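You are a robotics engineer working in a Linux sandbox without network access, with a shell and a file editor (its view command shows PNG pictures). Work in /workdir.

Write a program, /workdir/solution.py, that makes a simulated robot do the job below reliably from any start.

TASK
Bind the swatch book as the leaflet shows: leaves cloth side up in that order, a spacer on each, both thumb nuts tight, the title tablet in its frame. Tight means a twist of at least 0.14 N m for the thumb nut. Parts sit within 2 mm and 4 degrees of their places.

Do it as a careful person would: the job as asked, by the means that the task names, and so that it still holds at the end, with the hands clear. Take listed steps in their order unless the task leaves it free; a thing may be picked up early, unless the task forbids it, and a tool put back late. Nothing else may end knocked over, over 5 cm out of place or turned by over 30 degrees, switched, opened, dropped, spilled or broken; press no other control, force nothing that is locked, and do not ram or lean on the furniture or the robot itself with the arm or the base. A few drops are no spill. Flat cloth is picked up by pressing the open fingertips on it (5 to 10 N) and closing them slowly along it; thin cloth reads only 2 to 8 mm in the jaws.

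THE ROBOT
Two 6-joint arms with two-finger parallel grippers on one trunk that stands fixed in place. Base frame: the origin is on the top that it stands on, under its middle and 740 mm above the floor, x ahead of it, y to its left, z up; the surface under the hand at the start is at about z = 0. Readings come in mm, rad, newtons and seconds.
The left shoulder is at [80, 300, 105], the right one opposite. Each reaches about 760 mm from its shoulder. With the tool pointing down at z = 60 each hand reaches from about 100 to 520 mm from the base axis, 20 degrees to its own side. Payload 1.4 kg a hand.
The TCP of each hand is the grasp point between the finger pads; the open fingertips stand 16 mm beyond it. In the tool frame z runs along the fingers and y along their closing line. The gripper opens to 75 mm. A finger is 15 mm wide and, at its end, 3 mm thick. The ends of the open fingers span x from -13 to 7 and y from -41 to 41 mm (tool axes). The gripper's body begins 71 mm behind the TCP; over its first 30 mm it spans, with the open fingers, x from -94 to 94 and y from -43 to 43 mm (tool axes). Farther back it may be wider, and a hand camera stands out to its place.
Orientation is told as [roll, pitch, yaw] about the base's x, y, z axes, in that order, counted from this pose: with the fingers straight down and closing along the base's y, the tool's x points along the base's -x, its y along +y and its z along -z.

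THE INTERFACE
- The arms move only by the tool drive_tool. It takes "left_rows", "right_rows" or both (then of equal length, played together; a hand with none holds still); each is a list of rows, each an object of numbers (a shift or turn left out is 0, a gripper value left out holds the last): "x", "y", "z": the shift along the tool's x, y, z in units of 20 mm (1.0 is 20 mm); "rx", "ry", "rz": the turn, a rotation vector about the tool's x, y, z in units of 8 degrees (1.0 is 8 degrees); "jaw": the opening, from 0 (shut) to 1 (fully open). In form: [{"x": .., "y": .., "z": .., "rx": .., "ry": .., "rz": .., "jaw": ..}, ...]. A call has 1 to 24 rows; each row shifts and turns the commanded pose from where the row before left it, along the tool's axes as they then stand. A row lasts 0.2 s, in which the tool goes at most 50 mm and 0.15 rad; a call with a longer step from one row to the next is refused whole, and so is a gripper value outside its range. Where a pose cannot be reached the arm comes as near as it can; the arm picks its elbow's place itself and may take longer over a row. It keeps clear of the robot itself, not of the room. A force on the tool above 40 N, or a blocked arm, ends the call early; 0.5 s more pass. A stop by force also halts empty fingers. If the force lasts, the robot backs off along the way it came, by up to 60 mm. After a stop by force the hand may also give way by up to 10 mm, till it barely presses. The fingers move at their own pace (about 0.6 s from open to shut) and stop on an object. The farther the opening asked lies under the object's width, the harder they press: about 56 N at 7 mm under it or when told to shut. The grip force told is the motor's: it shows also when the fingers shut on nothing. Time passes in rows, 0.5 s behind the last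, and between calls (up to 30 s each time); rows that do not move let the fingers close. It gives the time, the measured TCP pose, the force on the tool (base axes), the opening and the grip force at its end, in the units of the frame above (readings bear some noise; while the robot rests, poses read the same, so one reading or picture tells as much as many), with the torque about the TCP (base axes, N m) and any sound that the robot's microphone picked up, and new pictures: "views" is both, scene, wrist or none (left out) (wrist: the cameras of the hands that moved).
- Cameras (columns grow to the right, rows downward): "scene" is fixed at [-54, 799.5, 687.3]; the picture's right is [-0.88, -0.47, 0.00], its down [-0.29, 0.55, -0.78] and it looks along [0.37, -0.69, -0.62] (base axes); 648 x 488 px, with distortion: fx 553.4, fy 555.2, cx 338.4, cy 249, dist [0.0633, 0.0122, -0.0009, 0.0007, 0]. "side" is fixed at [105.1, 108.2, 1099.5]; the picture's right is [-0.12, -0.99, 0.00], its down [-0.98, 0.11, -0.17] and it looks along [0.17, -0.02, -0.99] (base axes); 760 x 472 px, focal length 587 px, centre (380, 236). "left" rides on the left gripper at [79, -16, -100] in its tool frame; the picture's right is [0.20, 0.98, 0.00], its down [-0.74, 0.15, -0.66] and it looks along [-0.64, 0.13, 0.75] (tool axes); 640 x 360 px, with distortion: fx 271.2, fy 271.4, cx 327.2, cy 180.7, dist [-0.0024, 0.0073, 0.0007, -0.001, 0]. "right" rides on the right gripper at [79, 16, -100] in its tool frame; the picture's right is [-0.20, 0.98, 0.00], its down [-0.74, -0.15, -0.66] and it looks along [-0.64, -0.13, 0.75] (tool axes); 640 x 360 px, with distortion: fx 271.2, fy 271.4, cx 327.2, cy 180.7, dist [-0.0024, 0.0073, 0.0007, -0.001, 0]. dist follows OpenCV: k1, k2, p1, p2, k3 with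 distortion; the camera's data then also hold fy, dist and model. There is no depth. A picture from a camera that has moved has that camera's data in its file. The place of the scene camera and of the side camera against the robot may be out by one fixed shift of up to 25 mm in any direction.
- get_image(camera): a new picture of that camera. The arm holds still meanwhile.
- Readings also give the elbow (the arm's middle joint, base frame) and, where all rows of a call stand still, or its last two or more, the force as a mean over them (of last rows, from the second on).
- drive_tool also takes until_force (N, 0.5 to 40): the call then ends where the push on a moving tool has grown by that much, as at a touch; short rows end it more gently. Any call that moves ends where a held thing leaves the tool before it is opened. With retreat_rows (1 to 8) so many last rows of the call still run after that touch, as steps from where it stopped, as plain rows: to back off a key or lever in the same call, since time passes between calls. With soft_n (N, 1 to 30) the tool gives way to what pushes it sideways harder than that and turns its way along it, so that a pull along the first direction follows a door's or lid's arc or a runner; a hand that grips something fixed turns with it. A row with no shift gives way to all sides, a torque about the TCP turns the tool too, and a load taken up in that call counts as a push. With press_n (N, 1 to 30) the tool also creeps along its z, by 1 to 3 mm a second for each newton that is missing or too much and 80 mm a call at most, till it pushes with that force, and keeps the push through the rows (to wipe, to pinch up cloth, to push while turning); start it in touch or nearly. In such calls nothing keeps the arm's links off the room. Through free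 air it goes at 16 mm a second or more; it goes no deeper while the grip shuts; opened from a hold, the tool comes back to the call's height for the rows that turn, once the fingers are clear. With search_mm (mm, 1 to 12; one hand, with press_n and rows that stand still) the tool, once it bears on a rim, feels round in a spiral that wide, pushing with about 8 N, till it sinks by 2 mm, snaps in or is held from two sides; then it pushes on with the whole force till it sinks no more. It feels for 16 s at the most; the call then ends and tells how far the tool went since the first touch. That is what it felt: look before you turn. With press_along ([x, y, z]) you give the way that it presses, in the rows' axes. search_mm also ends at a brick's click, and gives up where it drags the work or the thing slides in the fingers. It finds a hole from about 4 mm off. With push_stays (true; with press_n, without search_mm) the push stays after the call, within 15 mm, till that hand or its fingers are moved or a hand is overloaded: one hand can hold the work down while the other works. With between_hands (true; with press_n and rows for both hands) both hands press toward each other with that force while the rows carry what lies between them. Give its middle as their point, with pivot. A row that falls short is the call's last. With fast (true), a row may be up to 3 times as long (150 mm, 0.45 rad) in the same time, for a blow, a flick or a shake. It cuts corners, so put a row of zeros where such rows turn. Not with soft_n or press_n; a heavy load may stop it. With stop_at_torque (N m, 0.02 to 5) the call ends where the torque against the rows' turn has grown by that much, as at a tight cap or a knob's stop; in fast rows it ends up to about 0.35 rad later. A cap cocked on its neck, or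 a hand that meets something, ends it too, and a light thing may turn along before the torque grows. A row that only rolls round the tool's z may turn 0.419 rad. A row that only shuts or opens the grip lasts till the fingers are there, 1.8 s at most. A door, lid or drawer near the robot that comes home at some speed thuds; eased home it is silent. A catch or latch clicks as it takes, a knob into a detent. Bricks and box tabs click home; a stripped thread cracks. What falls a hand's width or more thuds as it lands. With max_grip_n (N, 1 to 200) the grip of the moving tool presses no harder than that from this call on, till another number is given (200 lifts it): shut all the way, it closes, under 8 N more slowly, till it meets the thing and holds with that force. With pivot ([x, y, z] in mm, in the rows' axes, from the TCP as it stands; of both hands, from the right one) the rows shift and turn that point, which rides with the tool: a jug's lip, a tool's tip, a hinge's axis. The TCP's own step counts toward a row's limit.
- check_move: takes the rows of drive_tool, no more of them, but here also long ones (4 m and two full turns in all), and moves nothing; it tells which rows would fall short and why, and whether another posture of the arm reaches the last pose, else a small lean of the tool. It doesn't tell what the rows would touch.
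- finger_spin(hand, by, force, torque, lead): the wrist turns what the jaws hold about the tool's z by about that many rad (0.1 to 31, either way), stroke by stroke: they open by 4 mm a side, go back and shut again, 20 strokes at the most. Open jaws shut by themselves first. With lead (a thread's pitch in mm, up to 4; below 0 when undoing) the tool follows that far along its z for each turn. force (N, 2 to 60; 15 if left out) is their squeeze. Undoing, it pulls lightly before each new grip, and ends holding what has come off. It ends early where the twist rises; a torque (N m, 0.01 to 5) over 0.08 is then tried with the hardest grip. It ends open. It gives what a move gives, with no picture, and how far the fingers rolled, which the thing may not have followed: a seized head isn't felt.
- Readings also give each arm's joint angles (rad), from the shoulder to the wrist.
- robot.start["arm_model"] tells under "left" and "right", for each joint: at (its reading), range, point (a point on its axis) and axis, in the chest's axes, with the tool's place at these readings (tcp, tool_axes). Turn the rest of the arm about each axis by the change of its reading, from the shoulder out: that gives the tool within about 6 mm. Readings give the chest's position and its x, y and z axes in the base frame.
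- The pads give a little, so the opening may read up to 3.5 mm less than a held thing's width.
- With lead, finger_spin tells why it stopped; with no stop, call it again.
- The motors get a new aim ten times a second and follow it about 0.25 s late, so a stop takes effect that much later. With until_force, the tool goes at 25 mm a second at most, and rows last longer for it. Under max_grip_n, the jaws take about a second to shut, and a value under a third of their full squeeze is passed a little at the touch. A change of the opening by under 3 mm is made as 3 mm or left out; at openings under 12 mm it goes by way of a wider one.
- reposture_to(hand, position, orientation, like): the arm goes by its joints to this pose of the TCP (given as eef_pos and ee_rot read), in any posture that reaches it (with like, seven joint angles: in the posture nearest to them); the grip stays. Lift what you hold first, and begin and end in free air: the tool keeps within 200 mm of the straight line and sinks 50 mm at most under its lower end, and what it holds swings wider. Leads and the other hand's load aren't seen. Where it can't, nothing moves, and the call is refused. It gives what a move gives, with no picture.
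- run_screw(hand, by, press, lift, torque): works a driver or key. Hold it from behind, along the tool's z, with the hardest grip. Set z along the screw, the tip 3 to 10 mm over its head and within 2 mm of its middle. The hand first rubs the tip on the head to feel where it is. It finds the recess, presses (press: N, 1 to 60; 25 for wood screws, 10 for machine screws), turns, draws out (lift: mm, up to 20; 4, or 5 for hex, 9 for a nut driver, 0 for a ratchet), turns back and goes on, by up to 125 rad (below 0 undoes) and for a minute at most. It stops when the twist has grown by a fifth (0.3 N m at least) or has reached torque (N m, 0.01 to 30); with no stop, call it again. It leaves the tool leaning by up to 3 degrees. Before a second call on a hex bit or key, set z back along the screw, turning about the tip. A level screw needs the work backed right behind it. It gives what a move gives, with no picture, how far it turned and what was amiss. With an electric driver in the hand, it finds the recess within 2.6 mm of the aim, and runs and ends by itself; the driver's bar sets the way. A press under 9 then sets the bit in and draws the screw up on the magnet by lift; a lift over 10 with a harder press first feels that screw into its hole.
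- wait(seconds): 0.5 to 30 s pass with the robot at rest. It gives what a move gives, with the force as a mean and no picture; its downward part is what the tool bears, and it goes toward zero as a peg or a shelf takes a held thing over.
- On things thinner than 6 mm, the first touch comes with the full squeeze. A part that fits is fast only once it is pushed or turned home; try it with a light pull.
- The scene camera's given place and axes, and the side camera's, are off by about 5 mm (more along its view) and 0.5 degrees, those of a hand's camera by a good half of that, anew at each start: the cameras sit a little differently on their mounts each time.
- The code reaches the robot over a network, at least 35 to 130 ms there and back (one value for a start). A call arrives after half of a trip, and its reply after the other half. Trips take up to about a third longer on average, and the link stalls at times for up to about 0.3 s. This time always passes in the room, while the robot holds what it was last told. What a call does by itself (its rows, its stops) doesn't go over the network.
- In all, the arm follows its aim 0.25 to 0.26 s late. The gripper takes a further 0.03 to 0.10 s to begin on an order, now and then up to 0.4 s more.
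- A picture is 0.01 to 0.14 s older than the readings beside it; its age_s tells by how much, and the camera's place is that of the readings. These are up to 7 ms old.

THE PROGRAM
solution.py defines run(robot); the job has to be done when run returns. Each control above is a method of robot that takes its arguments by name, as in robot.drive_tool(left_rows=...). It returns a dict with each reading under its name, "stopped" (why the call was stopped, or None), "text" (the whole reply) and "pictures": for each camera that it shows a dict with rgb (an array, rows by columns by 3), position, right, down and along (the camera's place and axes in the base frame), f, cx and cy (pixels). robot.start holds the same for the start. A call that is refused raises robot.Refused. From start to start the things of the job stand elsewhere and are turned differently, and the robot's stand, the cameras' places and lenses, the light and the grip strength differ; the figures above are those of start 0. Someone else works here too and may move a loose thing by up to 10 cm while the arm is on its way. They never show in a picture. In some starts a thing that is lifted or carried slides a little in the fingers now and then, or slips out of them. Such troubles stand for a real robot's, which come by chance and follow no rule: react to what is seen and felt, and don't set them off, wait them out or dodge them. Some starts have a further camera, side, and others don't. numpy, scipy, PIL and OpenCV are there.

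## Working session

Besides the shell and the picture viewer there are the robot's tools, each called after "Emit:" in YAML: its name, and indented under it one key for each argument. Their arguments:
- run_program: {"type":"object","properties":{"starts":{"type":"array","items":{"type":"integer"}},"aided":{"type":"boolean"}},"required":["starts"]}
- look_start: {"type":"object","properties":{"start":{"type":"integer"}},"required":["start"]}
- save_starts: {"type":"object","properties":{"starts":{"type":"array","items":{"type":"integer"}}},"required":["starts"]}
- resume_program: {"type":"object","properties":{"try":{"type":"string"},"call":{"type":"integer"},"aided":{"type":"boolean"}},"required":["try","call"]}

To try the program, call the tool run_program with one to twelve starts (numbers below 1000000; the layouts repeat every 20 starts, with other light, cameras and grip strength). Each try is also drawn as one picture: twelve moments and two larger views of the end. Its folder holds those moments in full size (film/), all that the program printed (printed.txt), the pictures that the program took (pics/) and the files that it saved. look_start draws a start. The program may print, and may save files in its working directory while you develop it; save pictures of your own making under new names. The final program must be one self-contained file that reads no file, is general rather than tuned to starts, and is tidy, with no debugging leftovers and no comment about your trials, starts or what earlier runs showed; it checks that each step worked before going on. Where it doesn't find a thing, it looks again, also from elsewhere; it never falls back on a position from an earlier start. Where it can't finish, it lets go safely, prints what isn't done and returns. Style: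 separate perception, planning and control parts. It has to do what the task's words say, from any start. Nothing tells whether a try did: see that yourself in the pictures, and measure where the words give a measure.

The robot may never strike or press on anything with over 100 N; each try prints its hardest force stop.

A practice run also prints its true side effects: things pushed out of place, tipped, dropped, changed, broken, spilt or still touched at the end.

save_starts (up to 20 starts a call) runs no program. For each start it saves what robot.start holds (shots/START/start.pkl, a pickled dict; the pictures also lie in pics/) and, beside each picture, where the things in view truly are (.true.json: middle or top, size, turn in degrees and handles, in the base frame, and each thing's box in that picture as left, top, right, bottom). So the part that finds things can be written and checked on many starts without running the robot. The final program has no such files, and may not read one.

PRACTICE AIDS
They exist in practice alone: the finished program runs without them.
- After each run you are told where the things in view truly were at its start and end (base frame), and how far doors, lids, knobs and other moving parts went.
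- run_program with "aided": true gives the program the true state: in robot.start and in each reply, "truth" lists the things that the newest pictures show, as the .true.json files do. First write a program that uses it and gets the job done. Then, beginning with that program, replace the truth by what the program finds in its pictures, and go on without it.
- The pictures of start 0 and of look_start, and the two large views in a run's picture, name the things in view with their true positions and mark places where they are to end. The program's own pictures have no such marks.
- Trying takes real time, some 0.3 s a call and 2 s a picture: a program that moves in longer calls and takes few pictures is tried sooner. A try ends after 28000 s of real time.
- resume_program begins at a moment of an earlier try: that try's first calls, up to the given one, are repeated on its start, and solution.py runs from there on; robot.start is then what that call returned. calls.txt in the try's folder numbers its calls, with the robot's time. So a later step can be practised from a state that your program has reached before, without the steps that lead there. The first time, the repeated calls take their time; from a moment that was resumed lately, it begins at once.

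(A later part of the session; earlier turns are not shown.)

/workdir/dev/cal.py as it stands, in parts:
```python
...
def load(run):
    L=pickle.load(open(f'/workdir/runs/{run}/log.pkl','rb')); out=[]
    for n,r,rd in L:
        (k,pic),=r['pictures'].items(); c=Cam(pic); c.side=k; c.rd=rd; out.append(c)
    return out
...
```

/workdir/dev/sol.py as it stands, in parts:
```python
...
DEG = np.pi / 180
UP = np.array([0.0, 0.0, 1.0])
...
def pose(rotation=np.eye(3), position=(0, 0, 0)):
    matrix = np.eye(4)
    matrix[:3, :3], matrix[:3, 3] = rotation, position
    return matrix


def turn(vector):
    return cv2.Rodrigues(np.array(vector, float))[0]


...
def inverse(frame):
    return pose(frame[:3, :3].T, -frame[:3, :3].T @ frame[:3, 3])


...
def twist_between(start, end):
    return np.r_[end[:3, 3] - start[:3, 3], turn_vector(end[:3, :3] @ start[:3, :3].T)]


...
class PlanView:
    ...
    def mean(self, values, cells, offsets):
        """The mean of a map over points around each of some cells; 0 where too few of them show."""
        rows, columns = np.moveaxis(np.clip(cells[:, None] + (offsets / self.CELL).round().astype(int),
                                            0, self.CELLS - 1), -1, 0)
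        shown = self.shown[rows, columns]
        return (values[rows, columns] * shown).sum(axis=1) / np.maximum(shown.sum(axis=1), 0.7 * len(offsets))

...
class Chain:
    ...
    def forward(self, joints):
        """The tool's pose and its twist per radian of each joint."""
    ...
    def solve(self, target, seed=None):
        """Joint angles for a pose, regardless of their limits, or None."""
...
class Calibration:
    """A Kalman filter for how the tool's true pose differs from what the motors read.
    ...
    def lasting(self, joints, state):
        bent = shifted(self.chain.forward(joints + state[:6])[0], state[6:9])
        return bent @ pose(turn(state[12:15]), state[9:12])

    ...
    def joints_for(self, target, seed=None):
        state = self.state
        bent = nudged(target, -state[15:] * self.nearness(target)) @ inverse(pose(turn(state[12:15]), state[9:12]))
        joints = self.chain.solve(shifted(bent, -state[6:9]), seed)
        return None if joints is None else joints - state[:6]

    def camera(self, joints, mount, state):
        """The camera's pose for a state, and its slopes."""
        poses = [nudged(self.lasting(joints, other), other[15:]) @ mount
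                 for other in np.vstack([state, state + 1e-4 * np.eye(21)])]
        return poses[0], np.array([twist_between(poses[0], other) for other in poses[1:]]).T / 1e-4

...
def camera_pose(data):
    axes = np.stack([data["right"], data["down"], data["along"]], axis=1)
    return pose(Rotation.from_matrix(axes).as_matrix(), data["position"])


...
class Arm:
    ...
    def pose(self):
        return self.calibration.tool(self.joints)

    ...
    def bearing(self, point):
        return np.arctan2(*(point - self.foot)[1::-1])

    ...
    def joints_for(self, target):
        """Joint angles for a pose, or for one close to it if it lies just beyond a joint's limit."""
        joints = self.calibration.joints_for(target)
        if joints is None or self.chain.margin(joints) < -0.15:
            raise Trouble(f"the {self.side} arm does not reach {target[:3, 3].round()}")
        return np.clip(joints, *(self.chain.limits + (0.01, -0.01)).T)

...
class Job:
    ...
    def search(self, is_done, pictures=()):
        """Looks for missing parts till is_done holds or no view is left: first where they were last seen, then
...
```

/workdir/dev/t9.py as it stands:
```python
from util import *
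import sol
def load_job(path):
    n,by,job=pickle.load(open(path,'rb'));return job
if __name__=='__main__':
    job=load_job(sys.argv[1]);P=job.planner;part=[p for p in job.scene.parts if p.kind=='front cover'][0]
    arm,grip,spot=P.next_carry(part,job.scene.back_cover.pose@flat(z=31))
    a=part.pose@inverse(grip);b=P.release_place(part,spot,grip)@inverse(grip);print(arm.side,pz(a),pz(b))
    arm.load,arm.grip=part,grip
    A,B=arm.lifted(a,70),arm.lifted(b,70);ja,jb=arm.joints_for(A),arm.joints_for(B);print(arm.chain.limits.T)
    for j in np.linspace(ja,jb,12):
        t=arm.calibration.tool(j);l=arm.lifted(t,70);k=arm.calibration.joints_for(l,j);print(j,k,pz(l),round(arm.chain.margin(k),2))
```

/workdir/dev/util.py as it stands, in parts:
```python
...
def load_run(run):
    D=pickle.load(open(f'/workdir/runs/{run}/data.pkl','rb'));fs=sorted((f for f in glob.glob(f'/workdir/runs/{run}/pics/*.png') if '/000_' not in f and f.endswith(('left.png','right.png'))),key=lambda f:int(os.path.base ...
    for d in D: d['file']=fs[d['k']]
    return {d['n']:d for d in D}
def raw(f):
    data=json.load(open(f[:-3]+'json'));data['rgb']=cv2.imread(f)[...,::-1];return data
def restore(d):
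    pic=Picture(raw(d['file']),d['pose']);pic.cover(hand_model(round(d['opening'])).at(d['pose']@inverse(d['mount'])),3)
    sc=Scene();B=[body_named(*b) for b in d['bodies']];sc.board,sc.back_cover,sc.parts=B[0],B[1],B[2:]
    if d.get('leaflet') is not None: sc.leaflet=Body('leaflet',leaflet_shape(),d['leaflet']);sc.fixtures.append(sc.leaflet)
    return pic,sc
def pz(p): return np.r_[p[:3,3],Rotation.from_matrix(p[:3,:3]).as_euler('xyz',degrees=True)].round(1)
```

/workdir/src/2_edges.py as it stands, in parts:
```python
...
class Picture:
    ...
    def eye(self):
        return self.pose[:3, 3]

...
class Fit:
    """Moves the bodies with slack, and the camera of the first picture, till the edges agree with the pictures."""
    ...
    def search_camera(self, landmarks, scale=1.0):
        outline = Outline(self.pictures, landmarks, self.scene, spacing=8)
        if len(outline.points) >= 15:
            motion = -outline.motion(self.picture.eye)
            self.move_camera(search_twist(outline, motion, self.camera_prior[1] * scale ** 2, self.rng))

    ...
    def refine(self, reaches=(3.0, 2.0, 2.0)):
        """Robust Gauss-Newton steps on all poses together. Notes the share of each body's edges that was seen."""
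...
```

View /tmp/a.png

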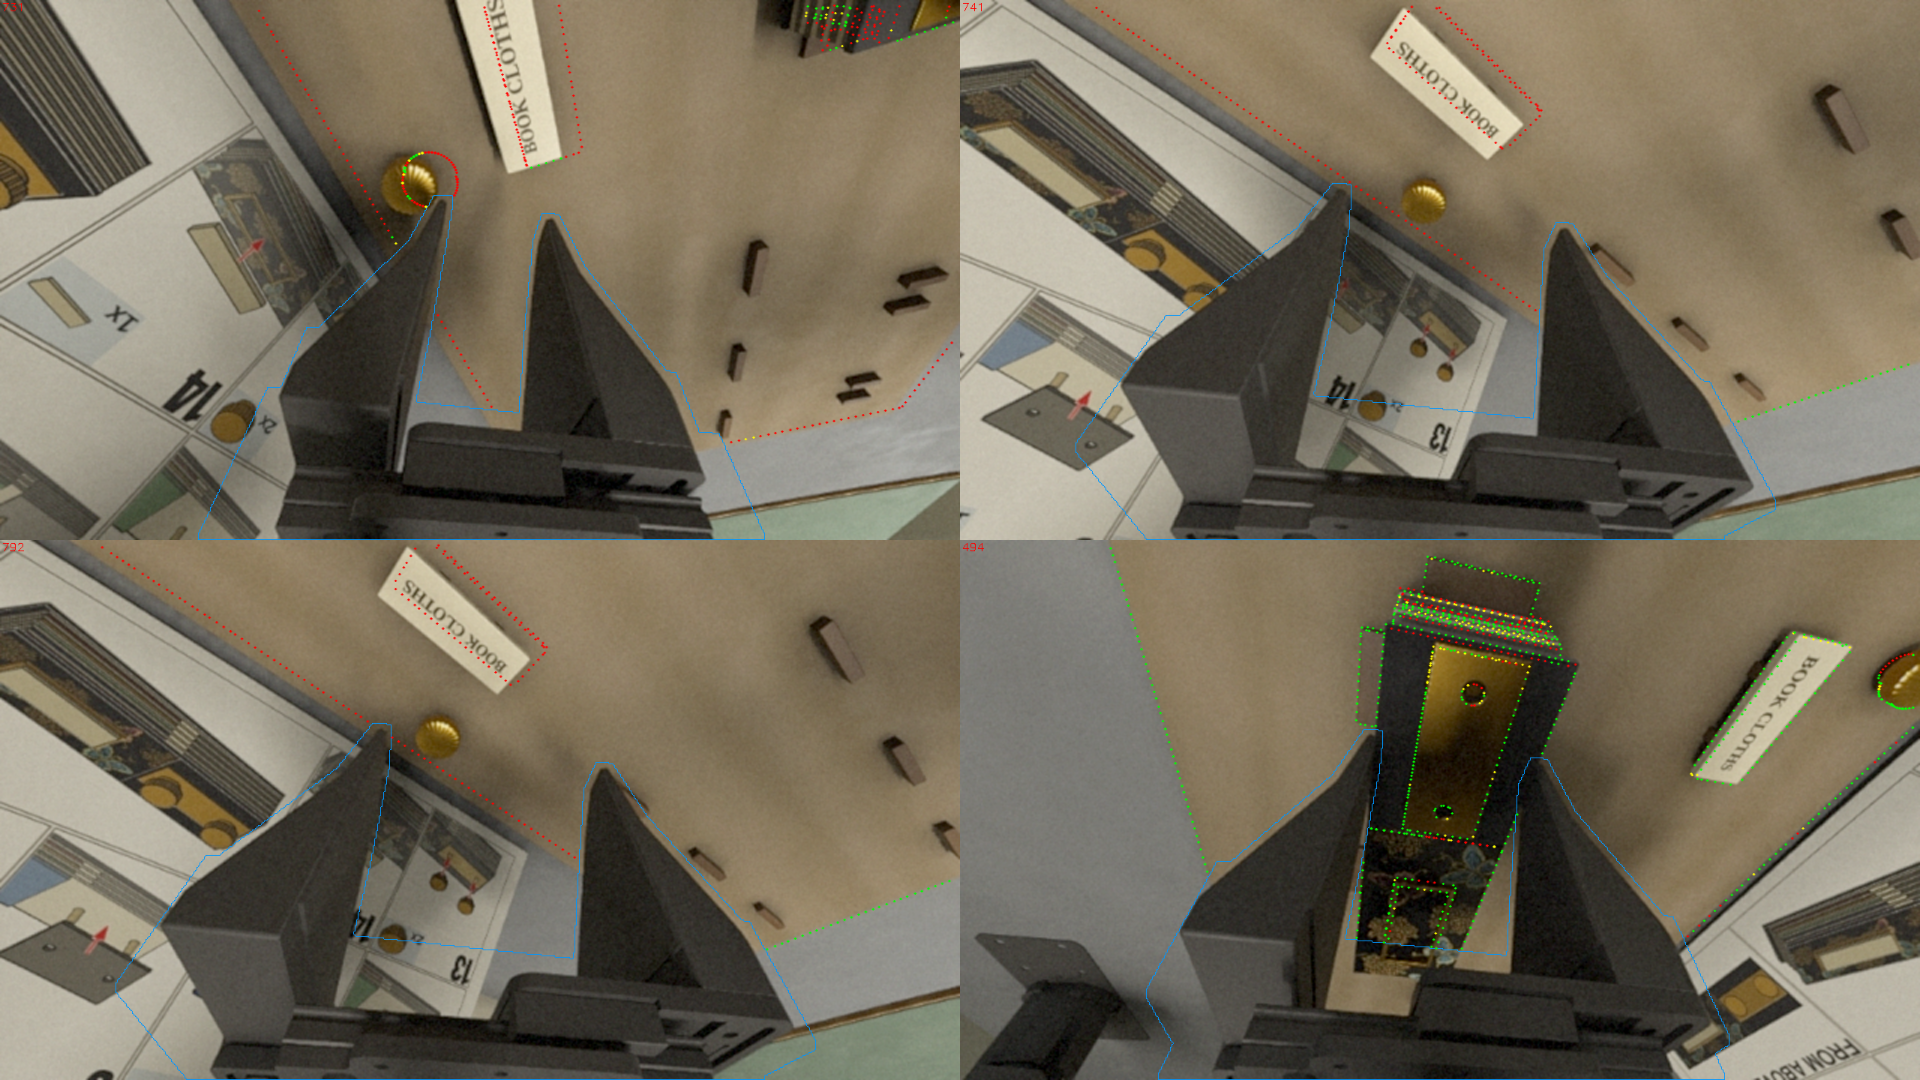

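```bash
cd /workdir && grep -A8 "== pick left nut" runs/028_start34/log.txt | cut -c1-190; cd dev; cat > /tmp/q.py <<'EOF'
from t9 import *
job=load_job('/workdir/runs/030_start34/state_0727.pkl');arm=job.arms[0]
D=load_run('030_start34')
print(arm.chain.limits.T, arm.calibration.state[:6]/DEG, arm.calibration.state[6:])
for n in (731,737,739,741,788,790,792,796,799):
    d=raw(D[n]['file']);rp=camera_pose(d)@inverse(arm.told_mount);j=arm.chain.solve(rp);print(n,d.get('age_s'),pz(rp),j,pz(D[n]['pose']@inverse(arm.mount)))
t=pose(Rotation.from_euler('xyz',[-180,0,-120],degrees=True).as_matrix(),[495.9,81,66.5]);j=arm.calibration.joints_for(t);print(j,pz(arm.chain.forward(j)[0]))
EOF
PYTHONPATH=. python /tmp/q.py; cd ..; cat > dev/x2.py <<'EOF'
import re,glob,sys
for f in sorted(sum([glob.glob(f'/workdir/runs/{a}_*/log.txt') for a in sys.argv[1:]],[])):
    for l in open(f):
        m=re.search(r'look .* n(\d+) (\S+) t',l)
        if m and int(m[1])>60 and float(m[2])<0.5: print(f[14:-8],l.strip()[:170])
EOF
python dev/x2.py 02[4-9] 030
```

```text
550 == pick left nut t 855.3 [309.9 126.1   6.    0.    0.    0. ] tool [309.9 126.1  26.5 180.    0.  180. ]
  look 554 l [311. 125.  68.] innov [ 0.1 -1.   0.4  0.2  0.3 -0.1] n1139 0.88 t1.3 F [-0.3, -0.4, 0.8]
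      measure nut 0.95 [309.9 125.8   6.    0.    0.    0. ] d [-0.1 -0.3  0.   0.   0.   0. ] ERR [ 0.1 -0.4  0. ] yaw 1.6/92.0 tilt 0.0/0
  look 556 l [309. 127.  42.] innov [-0.1  0.6  0.7 -0.1  0.1 -0. ] n1216 0.84 t1.3 F [0.0, -0.1, 1.1]
      measure nut 0.90 [310.2 126.1   6.    0.    0.    0. ] d [0.3 0.3 0.  0.  0.  0. ] ERR [ 0.4 -0.1  0. ] yaw 1.6/92.0 tilt 0.0/0
      jaws 558 21.1 34.7
  look 560 l [310. 127.  43.] innov [ 0.5  0.8 -0.2  0.1  0.   0.1] n1153 0.85 t1.2 F [-0.6, -0.5, -1.0]
      load 0.92 [309.2 127.4  22.7   0.1   0.3   0.1] dgrip [ 0.2 -0.   0.2  0.  -0.  -0. ] slide 0.3 ERR [ 0.4  0.2 -0.3] yaw 1.6/92.0 tilt 0.4/0
560 == screw left nut t 870.7 [321.6  63.   42.3   0.    0.  -44.4] 
--
662 == pick left nut t 1034.5 [496.3  81.7   6.    0.    0.    0. ] tool [ 496.3   81.7   26.5 -180.     0.  -120. ]
  look 666 l [479.  88.  64.] innov [ 0.2  0.3 -0.   0.1  0.  -0. ] n393 0.29 t0.4 F [-1.3, -0.5, -0.7]
      measure nut 0.94 [505.3  80.7   6.    0.    0.    0. ] d [ 9. -1.  0.  0.  0.  0.] ERR [ 8.7 -1.1  0. ] yaw 1.6/127.0 tilt 0.0/0
Trying again: the nut is not where it was.
667 #### next nut t 1041.7 cpu 254
  look 672 l [512. 159.  88.] innov [-0.7  1.4 -2.5 -0.   0.7 -0.2] n930 0.70 t1.2 F [-1.0, 0.8, 0.4]
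  look 674 l [449. 132.  91.] innov [ 0.3  0.8  0.8  0.  -0.1  0.1] n165 0.80 t0.2 F [7.9, -2.4, 0.9]
  look 676 l [471.  74.  92.] innov [-0.1  0.2 -0.1  0.   0.   0.1] n155 0.28 t0.2 F [-5.4, 3.4, -2.5]
    FOUND nut [499.5  83.1   6.    0.    0.    0. ] ([(0.87), (0.77)], 3, (0.91), 0) ERR [2.8 1.1 0. ] yaw 1.6/127.0 tilt 0.0/0
--
676 == pick left nut t 1061.1 [499.5  83.1   6.    0.    0.    0. ] tool [ 499.5   83.1   26.5 -180.     0.   -90. ]
  look 680 l [497.  82.  67.] innov [-1.5 -0.2  0.5 -0.2  0.   0.1] n880 0.76 t0.7 F [4.3, -2.3, 1.0]
      measure nut 0.95 [500.6  81.9   6.    0.    0.    0. ] d [ 1.2 -1.2  0.   0.   0.   0. ] ERR [ 4.  -0.1  0. ] yaw 1.6/127.0 tilt 0.0/0
  look 683 l [501.  82.  39.] innov [ 0.7 -0.1  0.2  0.2 -0.1  0.1] n553 0.70 t0.5 F [-2.3, 1.1, 0.1]
      measure nut 0.90 [501.2  81.5   6.    0.    0.    0. ] d [ 0.6 -0.4  0.   0.   0.   0. ] ERR [ 4.6 -0.5  0. ] yaw 1.6/127.0 tilt 0.0/0
      jaws 685 20.8 34.2
  look 687 l [500.  81.  41.] innov [ 0.4  0.2 -0.4  0.2 -0.   0. ] n478 0.72 t0.5 F [0.5, 0.6, 0.2]
      load 0.41 [500.5  82.7  21.    0.3   0.4  -0. ] dgrip [ 0. -0. -0.  0. -0. -0.] slide 0.0 ERR [ 4.8 -0.3  0. ] yaw 1.5/128.0 tilt 0.5/0
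687 == screw left nut t 1075.4 [ 320.2   15.    42.3    0.     0.  -139.9] 
025_start5 look 1006 l [332.  41.  71.] innov [ 0.3 -0.6 -0.2 -0.1 -0.1  0. ] n365 0.47 t0.5 F [-1.5, 0.9, -2.9]
025_start5 look 1010 l [225.   4.  67.] innov [ 0.4 -0.1 -0.2 -0.1 -0.   0.1] n666 0.06 t0.5 F [2.8, -2.5, 7.7]
025_start5 look 1018 l [224.   2.  67.] innov [ 0.6  0.  -0.3 -0.  -0.1  0.1] n608 0.04 t0.5 F [2.0, -4.6, 11.4]
027_start23 look 629 l [235.   7.  47.] innov [ 0.8  0.2 -0.1 -0.1  0.   0.1] n434 0.42 t0.9 F [-1.2, 2.5, 0.7]
027_start23 look 735 l [235.   7.  47.] innov [ 0.3  0.3 -2.2  0.5 -0.2  0.1] n395 0.49 t0.9 F [0.7, 0.3, 1.0]
027_start23 look 843 l [235.   7.  45.] innov [ 0.7 -1.1 -2.2  0.5  0.1 -0.1] n452 0.45 t0.8 F [-0.5, 0.7, -0.3]
028_start34 look 39 l [464.  85.  93.] innov [ 1.2  2.4 -0.5 -0.2 -0.2 -0.1] n533 0.46 t0.5 F [-5.0, 1.8, -1.4]
028_start34 look 666 l [479.  88.  64.] innov [ 0.2  0.3 -0.   0.1  0.  -0. ] n393 0.29 t0.4 F [-1.3, -0.5, -0.7]
028_start34 look 676 l [471.  74.  92.] innov [-0.1  0.2 -0.1  0.   0.   0.1] n155 0.28 t0.2 F [-5.4, 3.4, -2.5]
029_start34 look 43 l [464.  83.  92.] innov [ 1.3  1.9 -0.6 -0.3 -0.1 -0.1] n515 0.45 t0.3 F [-2.7, 1.7, -2.0] GONE tablet
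030_start34 look 43 l [469.  82.  92.] innov [ 0.1  0.8 -1.  -0.3  0.  -0.2] n501 0.47 t0.4 F [9.2, -4.1, 2.6]
030_start34 look 731 l [476.  89.  63.] innov [ 1.1  1.7  0.3  0.1 -0.1  0.2] n347 0.27 t0.4 F [-9.8, 2.8, -3.0]
030_start34 look 741 l [472.  74.  90.] innov [-0.4  0.5 -1.   0.2  0.2  0.1] n154 0.28 t0.1 F [11.3, -4.1, 2.8]
030_start34 look 792 l [463.  83.  96.] innov [-0.   0.4  0.1  0.  -0.   0. ] n152 0.24 t0.1 F [-4.1, 2.4, -1.6]Traceback (most recent call last):
  File "/tmp/q.py", line 1, in <module>
    from t9 import *
  File "/workdir/dev/t9.py", line 1, in <module>
    from util import *
  File "/workdir/dev/util.py", line 2, in <module>
    from sol import *
  File "/workdir/dev/sol.py", line 11, in <module>
    import cv2
ModuleNotFoundError: No module named 'cv2'
```

```bash
cd /workdir/dev; echo $PYTHONPATH; cp /tmp/q.py q.py; python q.py
```

```text
[[-2.58 -1.54  0.03 -1.54  0.03 -2.06]
 [ 3.02  2.06  3.05  1.54  3.11  2.06]] [1.72 0.23 0.05 6.02 0.45 1.64] [20.98 -1.97 -4.91 -0.94 -0.41 -1.1  -0.   -0.01  0.   -0.05  0.44  0.32  0.   -0.   -0.  ]
731 0.031 [ 482.7   93.1   67.5 -178.4   -0.6 -119.8] [0.36 0.85 0.85 1.42 1.56 1.41] [ 476.1   89.4   62.7  175.2   -0.6 -119.9]
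737 0.048 [521.6 164.8  99.  173.6  17.4  96.2] [ 0.29  0.73  0.93  1.26  1.34 -1.13] [ 511.4  158.3   91.1 -179.9   14.7   97.6]
739 0.03 [453.6 133.   98.2 179.9  20.9 153. ] [ 0.4   0.43  1.4   0.94  1.55 -0.07] [ 446.5  129.6   90.5 -179.7   15.   153.1]
741 0.05 [ 478.9   76.9   94.9 -172.9    4.8 -152. ] [0.41 0.86 0.72 1.41 1.56 0.9 ] [ 472.1   73.7   89.8 -178.1    1.6 -152.4]
788 0.05 [518.  145.7 101.5 173.4  17.8  95.5] [ 0.32  0.73  0.91  1.26  1.34 -1.1 ] [507.4 140.3  93.8 179.9  14.8  96.9]
790 0.037 [ 458.3  129.6   93.5 -179.9   20.4  152.6] [ 0.4   0.47  1.37  0.95  1.54 -0.07] [ 450.7  126.2   86.1 -179.5   14.6  152.7]
792 0.029 [ 470.2   86.6  100.  -173.8    4.5 -152.6] [0.4  0.81 0.79 1.41 1.56 0.88] [ 463.1   83.    95.7 -178.9    1.2 -152.9]
796 0.052 [ 506.1   84.2   75.7 -174.    -2.8  -89.9] [0.37 0.74 1.02 1.27 1.56 1.94] [ 495.5   80.3   68.3 -179.6   -0.1  -89.9]
799 0.025 [ 508.7   85.5   45.3 -174.5   -2.6  -89.9] [0.36 0.76 1.1  1.17 1.56 1.94] [ 498.3   81.4   38.2 -179.9    0.1  -89.9]
[0.36 0.87 0.8  1.36 1.56 1.41] [ 502.7   85.3   73.4 -173.6    0.2 -119.9]
```

```bash
cd /workdir/dev; cat > q.py <<'EOF'
from t9 import *
job=load_job('/workdir/runs/030_start34/state_0727.pkl');arm=job.arms[0]
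D=load_run('030_start34')
ris=[b for b in job.scene.fixtures if b.name=='riser']
for n in (39,41,43,731,737,739,741,743,745,755,788,790,792,796,799,804,808):
    if n not in D: continue
    d=raw(D[n]['file']);rp=camera_pose(d)@inverse(arm.told_mount);j=arm.chain.solve(rp)
    pic,sc=restore(D[n]);st=arm.calibration.state.copy();st[15:]=0
    cam,sl=arm.calibration.camera(j,arm.mount,st);pic.pose=cam
    cov=sl[:,:6]@np.eye(6)@sl[:,:6].T*(1.0*DEG)**2+np.diag(Calibration.LOCAL**2)
    B=[b for b in sc.bodies if not b.held and b.name!='nut']+(ris if n>700 else [])
    fit=Fit([pic],cov,B)
    for s in (1,.5,.2): fit.search_camera(B,s)
    fit.refine();N=sum(fit.count.values());sup=sum(fit.count[b]*fit.support[b] for b in B)/N
    tw=twist_between(cam,pic.pose)
    print(n,j,N,'%.2f'%sup,tw*[1,1,1,57.3,57.3,57.3],np.linalg.solve(sl[:,:6],tw)/DEG)
EOF
python q.py
```

```text
39 [ 0.31  0.74  0.91  1.26  1.33 -1.11] 509 0.87 [-6.93  3.61  1.18  0.16  0.17  0.48] [-0.19 -2.2   3.59 -1.25  0.12  0.29]
41 [ 0.4   0.47  1.36  0.95  1.54 -0.09] 405 0.87 [-0.74  0.93  1.05  0.   -0.14  0.09] [-0.08 -0.36  0.24 -0.01  0.06 -0.  ]
43 [0.4  0.83 0.76 1.41 1.56 0.88] 529 0.78 [-6.47  1.73 -0.   -0.16  0.46  0.58] [ 0.02 -3.03  5.67 -2.3  -0.33  0.61]
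731 [0.36 0.85 0.85 1.42 1.56 1.41] 421 0.91 [-8.23  1.91  0.67 -0.42 -0.17  0.34] [ 0.12 -3.71  6.64 -3.26 -0.36  0.43]
737 [ 0.29  0.73  0.93  1.26  1.34 -1.13] 877 0.84 [-6.42  2.62  1.25  0.22  0.19  0.36] [-0.08 -1.9   3.07 -0.98  0.18  0.27]
739 [ 0.4   0.43  1.4   0.94  1.55 -0.07] 240 0.83 [-2.3   0.94 -0.48 -0.19 -0.65 -0.22] [ 0.09 -1.03  1.36 -1.01  0.06 -0.14]
741 [0.41 0.86 0.72 1.41 1.56 0.9 ] 271 0.81 [-5.07  1.18  0.78 -0.13  0.63  0.77] [-0.01 -2.46  4.57 -1.6  -0.36  0.77]
743 [0.63 0.   1.45 1.41 1.66 0.46] 975 0.77 [-4.78 -1.16 -0.37 -0.17 -0.39  0.09] [ 0.82 -0.89  0.82 -0.26  0.26  0.89]
745 [ 0.74 -0.19  1.84  1.37  1.59  0.56] 953 0.81 [-1.21  0.18 -0.15 -0.19 -0.12  0.09] [ 0.13 -0.35  0.25 -0.12 -0.05  0.22]
755 [0.52 0.1  1.41 1.11 1.67 0.2 ] 255 0.88 [-5.24 -1.62 -0.16 -0.04 -0.52 -0.35] [ 0.91 -1.04  1.06 -0.44  0.44  0.42]
788 [ 0.32  0.73  0.91  1.26  1.34 -1.1 ] 920 0.86 [-6.68  1.48  0.99  0.31  0.27  0.24] [ 0.13 -1.88  3.14 -0.98  0.25  0.34]
790 [ 0.4   0.47  1.37  0.95  1.54 -0.07] 235 0.86 [-2.18  1.24 -0.41 -0.18 -0.62 -0.09] [ 0.02 -1.03  1.39 -0.99  0.08 -0.1 ]
792 [0.4  0.81 0.79 1.41 1.56 0.88] 268 0.78 [-5.    1.13  1.34 -0.15  0.62  0.67] [-0.01 -2.05  3.62 -1.07 -0.38  0.67]
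796 [0.37 0.74 1.02 1.27 1.56 1.94] 890 0.89 [-6.32  0.32 -0.39 -0.15 -0.14 -0.03] [ 0.26 -1.97  3.55 -1.77 -0.08  0.23]
799 [0.36 0.76 1.1  1.17 1.56 1.94] 573 0.91 [-6.15  0.67  0.52 -0.22 -0.32 -0.01] [ 0.2  -1.95  3.39 -1.81 -0.08  0.2 ]
804 [0.36 0.76 1.07 1.21 1.56 1.93] 663 0.93 [-6.44  0.53  0.39 -0.13 -0.32 -0.  ] [ 0.25 -2.05  3.54 -1.83 -0.    0.24]
808 [ 0.83  0.59  1.19  1.27  1.55 -0.03] 1137 0.74 [-2.25  0.09 -1.65  0.15 -0.69  0.13] [ 0.28 -0.64  1.17 -0.87  0.61  0.42]
```

```bash
cd /workdir/dev; cat > x3.py <<'EOF'
from t9 import *
from scipy.optimize import least_squares
for run in sys.argv[1:]:
    st=sorted(glob.glob(f'/workdir/runs/{run}/state_*.pkl'))[-1]
    job=load_job(st);arm=job.arms[0];C=arm.calibration
    D=load_run(run);O=[]
    for n,d in D.items():
        if d['side']!='left': continue
        data=json.load(open(d['file'][:-3]+'json'));rp=camera_pose(data)@inverse(arm.told_mount);j=arm.chain.solve(rp)
        if j is None: continue
        t=d['pose']@inverse(arm.mount)
        if all(np.abs(j-o[1]).max()>0.15 for o in O) and n not in (43,731,741,792): O.append((n,j,t))
    def res(x,extra):
        R=[]
        for n,j,t in O:
            s=np.r_[x[:15],np.zeros(6)]
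            if extra: s[:6]+=x[15:21]*(j-arm.chain.home)
            R.append(twist_between(C.lasting(j,s),t)*[1,1,1,57.3,57.3,57.3])
        return np.array(R)
    R=res(C.state,0);print(run,len(O),'KF',C.state[:6]/DEG,C.state[6:9],'rms',np.sqrt((R**2).mean(0)),'max',np.abs(R).max(0)[:3])
    for extra in (0,1):
        pr=np.r_[[4*DEG]*6,25,25,8,[.7]*3,[.25*DEG]*3,[.03]*6]
        f=least_squares(lambda x:np.r_[(res(x,extra)/[.7,.7,.7,.25,.25,.25]).ravel(),x/pr],np.r_[C.state[:15],np.zeros(6)],x_scale=pr,max_nfev=6)
        R=res(f.x,extra);print('    fit',f.x[:6]/DEG,f.x[6:9],f.x[15:]*100 if extra else '','rms',np.sqrt((R**2).mean(0)),'max',np.abs(R).max(0)[:3])
EOF
OMP_NUM_THREADS=1 python x3.py 030_start34 030_start38 028_start2{0,1,2,3,5,7}
```

```text
030_start34 33 KF [1.78 0.1  0.   6.1  0.44 1.67] [20.85 -2.04 -6.16] rms [1.42 1.02 1.18 0.28 0.4  0.16] max [6.22 3.74 3.36]
    fit [ 1.84 -0.01 -0.44  6.48  0.39  1.77] [20.81 -1.72 -7.2 ]  rms [1.35 1.1  1.12 0.31 0.29 0.16] max [5.72 4.12 3.4 ]
    fit [ 1.86 -0.15  0.19  6.04  0.42  1.74] [20.68 -1.93 -5.74] [-0.22  0.4  -0.47  0.28 -1.01  0.  ] rms [1.22 0.97 1.08 0.32 0.25 0.19] max [5.15 3.84 2.8 ]
030_start38 20 KF [-0.12  0.06  0.64 -1.94  0.75 -0.19] [-1.64  1.13  2.9 ] rms [0.86 0.79 1.11 0.47 0.47 0.13] max [2.32 1.81 2.1 ]
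    fit [-0.06 -0.09  0.27 -1.63  0.7  -0.18] [-2.23  1.24  1.5 ]  rms [0.5  0.8  1.09 0.49 0.36 0.1 ] max [1.17 1.8  2.63]
    fit [-0.01 -0.13  0.16 -1.47  0.71 -0.14] [-1.8   1.23  0.71] [-0.06  1.09  0.24 -0.37 -0.2   0.03] rms [0.45 0.72 0.95 0.5  0.32 0.1 ] max [0.91 1.42 1.99]
028_start20 34 KF [-0.01  0.02 -0.17 -2.47 -1.83  0.44] [-2.81  6.79  0.38] rms [0.5  0.66 0.7  0.19 0.25 0.09] max [1.65 1.58 3.  ]
    fit [-0.   -0.03 -0.32 -2.27 -1.84  0.43] [-2.66  6.78 -0.13]  rms [0.44 0.67 0.71 0.21 0.23 0.09] max [1.33 1.59 2.97]
    fit [ 0.03 -0.14 -0.43 -2.12 -1.8   0.43] [-2.77  6.74 -0.54] [-0.14  0.62 -0.08 -0.56 -1.39  0.03] rms [0.41 0.59 0.55 0.21 0.17 0.09] max [1.12 1.28 1.57]
028_start21 29 KF [ 3.13  0.1   0.63 -1.64  1.36  2.93] [ 7.8  15.09  2.38] rms [0.71 1.11 1.2  0.32 0.35 0.13] max [2.36 3.75 2.84]
    fit [ 3.17  0.01  0.05 -1.05  1.49  3.02] [ 7.7  14.73  0.49]  rms [0.54 1.09 1.17 0.34 0.25 0.13] max [1.44 2.93 2.39]
    fit [ 3.2  -0.34  0.53 -1.17  1.48  3.02] [ 8.66 14.18  0.73] [-0.03  0.94 -0.14 -0.06 -1.58  0.01] rms [0.51 0.84 0.96 0.3  0.21 0.16] max [1.33 1.81 2.14]
028_start22 37 KF [-1.11  0.26  0.16  0.04 -1.79 -0.68] [ 0.64 -2.73  0.58] rms [0.74 0.76 1.15 0.24 0.39 0.13] max [2.14 1.56 3.37]
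    fit [-1.09  0.19 -0.02  0.31 -1.8  -0.68] [ 1.04 -2.92 -0.03]  rms [0.68 0.66 1.18 0.26 0.38 0.13] max [1.83 1.7  3.48]
    fit [-1.02 -0.02 -0.35  0.66 -1.74 -0.64] [ 1.25 -2.91 -1.73] [-0.13  1.31  0.24 -0.72 -0.92  0.02] rms [0.52 0.56 0.81 0.25 0.29 0.13] max [1.2  1.18 1.61]
028_start23 29 KF [-0.85  0.29 -0.   -3.15 -0.5  -0.68] [-7.43  3.85  1.37] rms [0.89 0.62 1.61 0.38 0.46 0.15] max [3.08 1.37 3.39]
    fit [-0.89  0.21 -0.28 -2.89 -0.53 -0.75] [-7.73  3.77  0.06]  rms [0.71 0.72 1.62 0.43 0.39 0.15] max [2.33 1.66 3.53]
    fit [-0.78  0.21 -1.25 -2.09 -0.5  -0.72] [-8.15  3.99 -2.03] [-0.3   1.21  0.42 -1.4  -1.58 -0.01] rms [0.65 0.72 1.34 0.4  0.34 0.15] max [1.61 1.86 2.31]
028_start25 32 KF [ 1.14  0.34  0.22 -1.01 -1.76  1.67] [5.25 9.61 2.03] rms [0.8  0.65 1.17 0.31 0.53 0.12] max [2.35 1.65 4.04]
    fit [ 1.19  0.23  0.09 -0.85 -1.74  1.71] [5.37 9.41 1.42]  rms [0.69 0.64 1.23 0.35 0.46 0.12] max [1.8  1.69 4.3 ]
    fit [ 1.23  0.08 -0.12 -0.59 -1.72  1.71] [5.47 9.36 0.29] [-0.14  1.07  0.08 -0.67 -1.17 -0.01] rms [0.6  0.56 0.98 0.37 0.39 0.13] max [1.37 1.22 2.25]
028_start27 25 KF [ 2.34 -0.24  0.37  2.65  1.39  2.36] [15.35  3.99 -2.13] rms [0.81 0.68 1.2  0.38 0.39 0.13] max [2.32 2.23 2.96]
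    fit [ 2.39 -0.24 -0.13  3.16  1.41  2.44] [15.32  3.77 -3.81]  rms [0.65 0.64 1.22 0.37 0.39 0.13] max [1.45 1.72 2.91]
    fit [ 2.42 -0.22 -0.11  3.24  1.41  2.46] [15.91  3.62 -4.34] [-0.    1.53  0.4   0.36 -0.58 -0.02] rms [0.57 0.56 0.95 0.36 0.34 0.13] max [1.37 1.29 2.55]
```

```bash
cd /workdir/dev; cat > x4.py <<'EOF'
from t9 import *
from scipy.optimize import least_squares
run=sys.argv[1]
st=sorted(glob.glob(f'/workdir/runs/{run}/state_*.pkl'))[-1]
job=load_job(st);arm=job.arms[0];C=arm.calibration
D=load_run(run);O=[]
for n,d in D.items():
    if d['side']!='left': continue
    data=json.load(open(d['file'][:-3]+'json'));rp=camera_pose(data)@inverse(arm.told_mount);j=arm.chain.solve(rp)
    if j is None: continue
    t=d['pose']@inverse(arm.mount)
    if all(np.abs(j-o[1]).max()>0.15 for o in O) and n not in (43,731,741,792): O.append((n,j,t,rp))
print(arm.chain.points,arm.chain.axes,pz(arm.chain.tool),pz(arm.mount),pz(arm.told_mount))
for n,j,t,rp in O:
    e=twist_between(C.lasting(j,C.state),t);R=turn(UP*-arm.bearing(t[:3,3]));print(n,j,pz(t),R@e[:3],R@e[3:]/DEG)
EOF
OMP_NUM_THREADS=1 python x4.py 030_start34
```

```text
[[ 60.1 300.1  64. ]
 [ 80.1 299.9 104.9]
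 [194.6 299.1 342.8]
 [446.8 297.2 343.7]
 [484.9 297.  269. ]
 [444.7 297.2 234.4]] [[ 0.    0.   -1.  ]
 [ 0.01  1.    0.  ]
 [ 0.01  1.    0.  ]
 [ 0.01  1.    0.  ]
 [ 1.   -0.01 -0.02]
 [ 0.02  0.    1.  ]] [ 398.3  296.8  104.3 -179.8   -1.1  179.9] [  79.8  -17.6 -102.4  -41.     0.2   78.4] [ 79.  -16.6 -99.7 -41.    0.1  78.3]
9 [ 0.63 -0.01  1.5   1.34  1.68  0.45] [289.  130.  199.9 179.7  14.  170. ] [-0.75 -2.25  0.41] [ 0.23 -0.27 -0.02]
11 [ 0.72 -0.18  1.83  1.36  1.58  0.55] [204.6 151.2 158.8 179.9   2.3 170.2] [-0.65 -1.18 -0.26] [ 0.35 -0.36  0.1 ]
13 [-0.63 -0.32  1.92  1.39  1.53 -0.55] [ 201.3  396.3  160.1 -179.9    3.6 -175.4] [-0.99 -2.15 -0.44] [ 0.23 -0.7   0.11]
15 [ 0.1   0.24  1.34  1.3   1.55 -0.06] [ 398.9  252.9  171.6 -179.9    9.1  170.7] [-0.48 -1.6   2.48] [ 0.22 -0.32  0.32]
33 [0.86 0.16 1.47 0.62 2.2  0.49] [419.8   9.4 227.3 179.8  55.9 175.2] [-0.01 -1.04  3.36] [-0.42 -0.57  0.12]
39 [ 0.31  0.74  0.91  1.26  1.33 -1.11] [ 503.   149.    87.1 -179.4   14.7   98.4] [-7.11  1.46  0.34] [0.08 0.11 0.43]
41 [ 0.4   0.47  1.36  0.95  1.54 -0.09] [ 451.1  124.6   86.8 -179.9   15.   151.7] [-1.42  0.36  1.07] [ 0.31 -0.36  0.18]
45 [ 0.54 -0.1   1.89  1.28  1.56  0.75] [ 238.4  160.   127.7  178.9   -1.3 -167.8] [-0.01  0.12  0.15] [ 0.14 -0.44  0.03]
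47 [ 0.64 -0.01  1.84  1.21  1.56 -0.11] [ 258.9  159.2  119.4 -179.8    0.3  136.9] [ 0.16  0.11 -0.34] [ 0.19 -0.42  0.2 ]
49 [ 0.8   0.01  1.82  1.22  1.57 -0.92] [ 271.1  139.9  119.9 -179.7   -0.4   81.7] [ 0.42 -0.41  0.1 ] [ 0.13 -0.11  0.08]
83 [ 1.16  0.62  1.27  1.17  1.56 -0.25] [229.4 -49.4  52.8 179.9  -1.   98.9] [-0.5   1.58 -3.  ] [0.51 0.08 0.06]
94 [ 0.89  0.49  1.35  1.21  1.56 -0.7 ] [ 318.3   28.4   85.4 -179.5   -0.4   88.7] [ 0.28 -0.43 -0.77] [ 0.03 -0.15  0.01]
113 [ 0.45 -0.31  2.29  1.05  1.56 -1.15] [251.2 252.1  69.7 179.    0.6  88. ] [ 0.32 -0.33  0.29] [-0.02 -0.71 -0.14]
131 [ 0.87  0.46  1.51  1.08  1.56 -0.72] [ 320.7   39.3   57.2 -179.7   -0.2   88.4] [ 0.16  0.4  -0.41] [ 0.14  0.16 -0.09]
140 [0.29 0.24 1.77 1.03 1.56 0.26] [ 349.3  194.3   67.9 -179.8    0.5  178.3] [-0.12 -0.2   0.93] [-0.1  -0.53 -0.01]
168 [-0.15 -0.37  2.34  1.06  1.57 -1.75] [256.5 361.1  67.9 179.    0.   88.1] [ 0.68 -1.83  0.61] [-0.36 -0.63 -0.08]
248 [ 0.84 -0.03  2.07  1.    1.56 -0.76] [247.6 142.9  68.2 179.5   0.4  88.3] [-0.12 -0.63  0.21] [ 0.44 -0.25 -0.11]
277 [-0.26  0.23  1.77  1.04  1.56 -0.29] [ 357.4  373.9   70.3 -179.4    0.8  178.5] [ 0.93 -0.37  0.96] [-0.71 -0.46  0.18]
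330 [ 1.25  0.28  1.74  1.02  1.57 -1.4 ] [ 215.2   -6.5   61.  -179.5   -0.2   27.7] [-0.4  -0.31 -1.4 ] [ 0.15  0.45 -0.24]
359 [ 0.02  0.19  1.83  1.02  1.56 -0.01] [ 355.4  284.2   69.5 -179.7    1.   178.4] [ 0.89 -0.15  1.3 ] [-0.35 -0.49 -0.02]
541 [ 1.11  0.23  1.87  0.93  1.55 -0.49] [ 215.8   46.6   43.8 -179.6    1.    88.4] [-0.79  0.5  -1.08] [ 0.23  0.06 -0.11]
608 [0.53 0.2  1.81 1.02 1.56 0.53] [ 309.5  124.7   69.3 -179.8    0.2  179.9] [ 1.21 -0.39  0.44] [ 0.05  0.46 -0.22]
620 [ 0.74  0.42  1.43  1.18  1.56 -0.03] [321.8  62.8  92.  179.8   0.5 136. ] [ 0.22  1.15 -0.05] [0.25 0.03 0.23]
751 [ 0.02 -0.07  1.74  1.37  1.57 -1.55] [330.8 329.7 161.7 179.6   0.4  90. ] [ 0.58 -0.21  1.45] [-0.31 -0.54 -0.08]
753 [ 0.8  -0.39  1.98  1.45  1.57 -0.95] [198.6 219.2 160.  179.8  -0.1  79.8] [-0.15 -0.73  0.48] [ 0.15 -0.39  0.11]
755 [0.52 0.1  1.41 1.11 1.67 0.2 ] [ 378.7  121.   201.5 -180.    24.9  162.6] [ 0.76 -0.68  0.37] [ 0.04 -0.06 -0.23]
757 [-0.38  0.22  1.31  1.17  1.5  -0.2 ] [ 419.8  418.6  189.  -179.9   20.5 -170. ] [ 0.79 -0.89  0.33] [-0.27 -0.22 -0.07]
759 [-0.55  0.1   1.56  1.38  1.56  0.85] [ 331.6  399.1  161.6 -179.5   -0.4  -99.9] [ 0.88 -1.01  1.63] [-0.5  -0.42  0.07]
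761 [-1.09 -0.17  1.82  1.38  1.56  0.66] [ 199.4  450.   160.7 -180.    -0.3  -79.9] [-0.22 -1.    0.5 ] [-0.37  0.2   0.  ]
796 [0.37 0.74 1.02 1.27 1.56 1.94] [ 495.5   80.3   68.3 -179.6   -0.1  -89.9] [-2.66 -1.16  1.38] [-0.1  -0.23 -0.06]
808 [ 0.83  0.59  1.19  1.27  1.55 -0.03] [ 320.2   14.5   86.3 -179.9   -0.6  130.7] [-0.2   0.42 -1.  ] [ 0.58 -0.16  0.07]
838 [ 0.83  0.46  1.38  1.2   1.57 -1.  ] [345.5  47.3  89.7 179.9  -0.2  75.2] [ 0.09 -0.54 -0.55] [ 0.35 -0.16  0.01]
841 [0.81 0.35 1.53 1.16 1.56 0.88] [ 278.5   26.2   88.9  179.8    0.3 -176.2] [-0.18 -0.5  -0.9 ] [ 0.25 -0.18 -0.34]
```

```bash
cd /workdir/dev; cat > x5.py <<'EOF'
import re,glob,sys,numpy as np
num=lambda s:np.array([float(x) for x in re.findall(r'-?\d+\.?\d*',s)])
for f in sorted(sum([glob.glob(f'/workdir/runs/{a}_*/log.txt') for a in sys.argv[1:]],[])):
    last=None;out=[]
    for l in open(f):
        m=re.search(r'look (\d+) (.) (\[.*?\]) innov (\[.*?\]) n(\d+) (\S+) t',l)
        if m:
            p=num(m[3]);v=p[:2]-(60,300 if m[2]=='l' else -300);r=np.linalg.norm(v);i=num(m[4])
            if int(m[1])>34 and (r>455 or np.linalg.norm(i[:3])>4.0) and (last is None or np.linalg.norm(p-last)>40): out.append('%s%s r%d rad%.1f tan%.1f z%.1f s%s'%(m[1],m[2],r,i[:2]@v/r,(v[0]*i[1]-v[1]*i[0])/r,i[2],m[6]))
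            last=p
    if out: print(f[14:-8],' | '.join(out))
EOF
python x5.py 02[4-8] 030 | cut -c1-420
```

```text
027_start15 378l r520 rad-0.5 tan0.0 z-5.5 s0.75 | 529l r509 rad0.3 tan1.1 z-2.3 s0.68
027_start16 40r r459 rad-3.0 tan0.2 z-0.9 s0.80 | 654r r490 rad-1.1 tan-1.0 z-0.8 s0.75
027_start19 49r r456 rad-0.8 tan-0.4 z-2.0 s0.74 | 53r r472 rad-0.6 tan1.2 z-0.6 s0.88 | 616r r482 rad-1.3 tan0.9 z-2.0 s0.70
027_start21 62r r336 rad-1.0 tan-4.8 z-1.1 s0.85 | 88l r474 rad-0.7 tan1.2 z-3.4 s0.76 | 235l r474 rad-0.7 tan0.8 z-1.1 s0.83 | 497l r472 rad-0.9 tan1.2 z-0.3 s0.83 | 886l r458 rad-0.4 tan0.7 z0.6 s0.90
027_start23 42r r456 rad-0.5 tan-1.5 z0.2 s0.92 | 46r r491 rad-0.0 tan0.5 z0.8 s0.76
027_start31 43r r430 rad-1.8 tan-2.4 z-3.6 s0.83 | 47r r460 rad0.2 tan-0.0 z-1.2 s0.84 | 85l r388 rad-0.0 tan1.9 z-4.7 s0.94 | 552l r479 rad-0.6 tan0.1 z-0.3 s0.89 | 831l r458 rad-0.6 tan0.1 z0.8 s0.87
027_start32 40r r474 rad0.9 tan-0.4 z-0.8 s0.83 | 78l r363 rad-0.3 tan2.2 z-3.7 s0.92 | 631l r490 rad-0.2 tan-0.2 z-0.9 s0.84
027_start46 51r r421 rad-0.2 tan-5.7 z-2.8 s0.80
027_start57 51r r374 rad-1.0 tan-4.2 z-0.1 s0.86 | 63r r461 rad-0.5 tan-1.6 z-2.2 s0.87 | 215r r461 rad-0.3 tan-0.5 z-0.8 s0.72 | 491r r459 rad-0.6 tan0.0 z-0.5 s0.84
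027_start8 65r r461 rad-0.6 tan-1.4 z-0.9 s0.81 | 230r r461 rad-0.4 tan-0.6 z-0.5 s0.81 | 337l r522 rad0.4 tan2.6 z-4.6 s0.72
028_start20 354l r512 rad-1.2 tan0.8 z-3.6 s0.83 | 668l r467 rad-0.4 tan0.4 z-0.4 s0.95
028_start21 64r r334 rad-1.1 tan-4.9 z-1.0 s0.72 | 88l r469 rad-0.7 tan1.2 z-3.2 s0.78 | 240l r471 rad-0.8 tan-0.2 z-1.3 s0.81 | 521l r472 rad-1.1 tan1.3 z-0.7 s0.87 | 794l r458 rad-0.7 tan0.6 z0.8 s0.89
028_start22 66r r485 rad-0.6 tan-1.2 z-2.0 s0.60 | 78l r472 rad-0.2 tan2.3 z-2.3 s0.78 | 206r r484 rad-0.4 tan0.5 z-1.1 s0.71 | 218l r473 rad-0.7 tan0.9 z-1.4 s0.77 | 346l r521 rad-0.1 tan1.3 z-4.4 s0.76 | 480l r511 rad-0.6 tan-0.1 z-2.9 s0.70 | 503l r509 rad-0.2 tan-0.1 z-0.5 s0.73 | 686l r474 rad-0.3 tan-0.1 z-2.2 s0.90
028_start23 42r r456 rad-0.7 tan-2.4 z0.2 s0.94 | 46r r490 rad0.3 tan0.4 z0.3 s0.78 | 75l r366 rad0.0 tan0.4 z-4.0 s0.95 | 686r r515 rad0.5 tan0.2 z-2.1 s0.78
028_start25 60r r413 rad-0.3 tan-4.7 z0.2 s0.88 | 370l r513 rad-0.7 tan1.9 z-5.0 s0.76 | 510l r460 rad0.2 tan0.2 z-2.8 s0.69
028_start27 36r r410 rad-0.3 tan-4.2 z-2.0 s0.71
028_start30 51r r422 rad-0.9 tan-4.2 z-1.1 s0.82
028_start34 35l r464 rad-5.8 tan1.8 z-2.8 s0.86 | 39l r457 rad-0.1 tan2.7 z-0.5 s0.46 | 50r r363 rad-0.9 tan-5.1 z-1.5 s0.82 | 76l r399 rad-0.5 tan2.5 z-3.6 s0.95 | 666l r469 rad0.0 tan0.4 z-0.0 s0.29 | 672l r473 rad-1.1 tan1.1 z-2.5 s0.70 | 676l r469 rad-0.2 tan0.1 z-0.1 s0.28 | 691l r383 rad-0.3 tan-1.1 z-4.1 s0.54 | 834l r459 rad0.1 tan-0.3 z0.1 s0.83
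028_start38 40r r484 rad-0.6 tan-1.3 z-0.9 s0.83 | 526r r501 rad-1.6 tan0.9 z-2.4 s0.69 | 535r r480 rad-0.1 tan0.2 z-0.5 s0.75 | 539l r480 rad-0.2 tan0.9 z0.9 s0.86 | 541l r462 rad-0.1 tan0.4 z-0.1 s0.93 | 543l r476 rad-0.0 tan-0.3 z0.3 s0.90 | 547l r518 rad0.1 tan-0.0 z0.3 s0.84
028_start43 42r r457 rad-0.9 tan-2.3 z0.2 s0.94 | 46r r491 rad0.1 tan0.0 z0.1 s0.78 | 74l r367 rad-0.1 tan0.3 z-4.1 s0.95 | 665r r515 rad0.3 tan0.6 z-2.2 s0.90
028_start57 51r r375 rad-1.1 tan-4.7 z-0.1 s0.85 | 63r r458 rad-0.0 tan-1.9 z-1.8 s0.88 | 203r r458 rad-0.1 tan-0.8 z-0.9 s0.72 | 657l r470 rad-0.8 tan0.9 z-1.5 s0.82
030_start34 39l r468 rad-6.9 tan3.3 z-3.6 s0.83 | 43l r463 rad-0.3 tan0.8 z-1.0 s0.47 | 54r r391 rad-0.9 tan-5.4 z-1.8 s0.86 | 83l r388 rad-0.8 tan2.2 z-3.5 s0.95 | 731l r466 rad0.2 tan2.0 z0.3 s0.27 | 737l r473 rad-1.5 tan0.1 z0.1 s0.66 | 741l r469 rad-0.6 tan0.2 z-1.0 s0.28 | 788l r475 rad-1.1 tan0.6 z-0.2 s0.68 | 792l r457 rad-0.2 tan0.4 z0.1 s0.24 | 796l r488 rad-3.1 tan-1.1 z1.7 s0.88
030_start38 40r r484 rad-0.5 tan-0.3 z-1.0 s0.85 | 543r r501 rad-1.6 tan-0.2 z-2.7 s0.85
```

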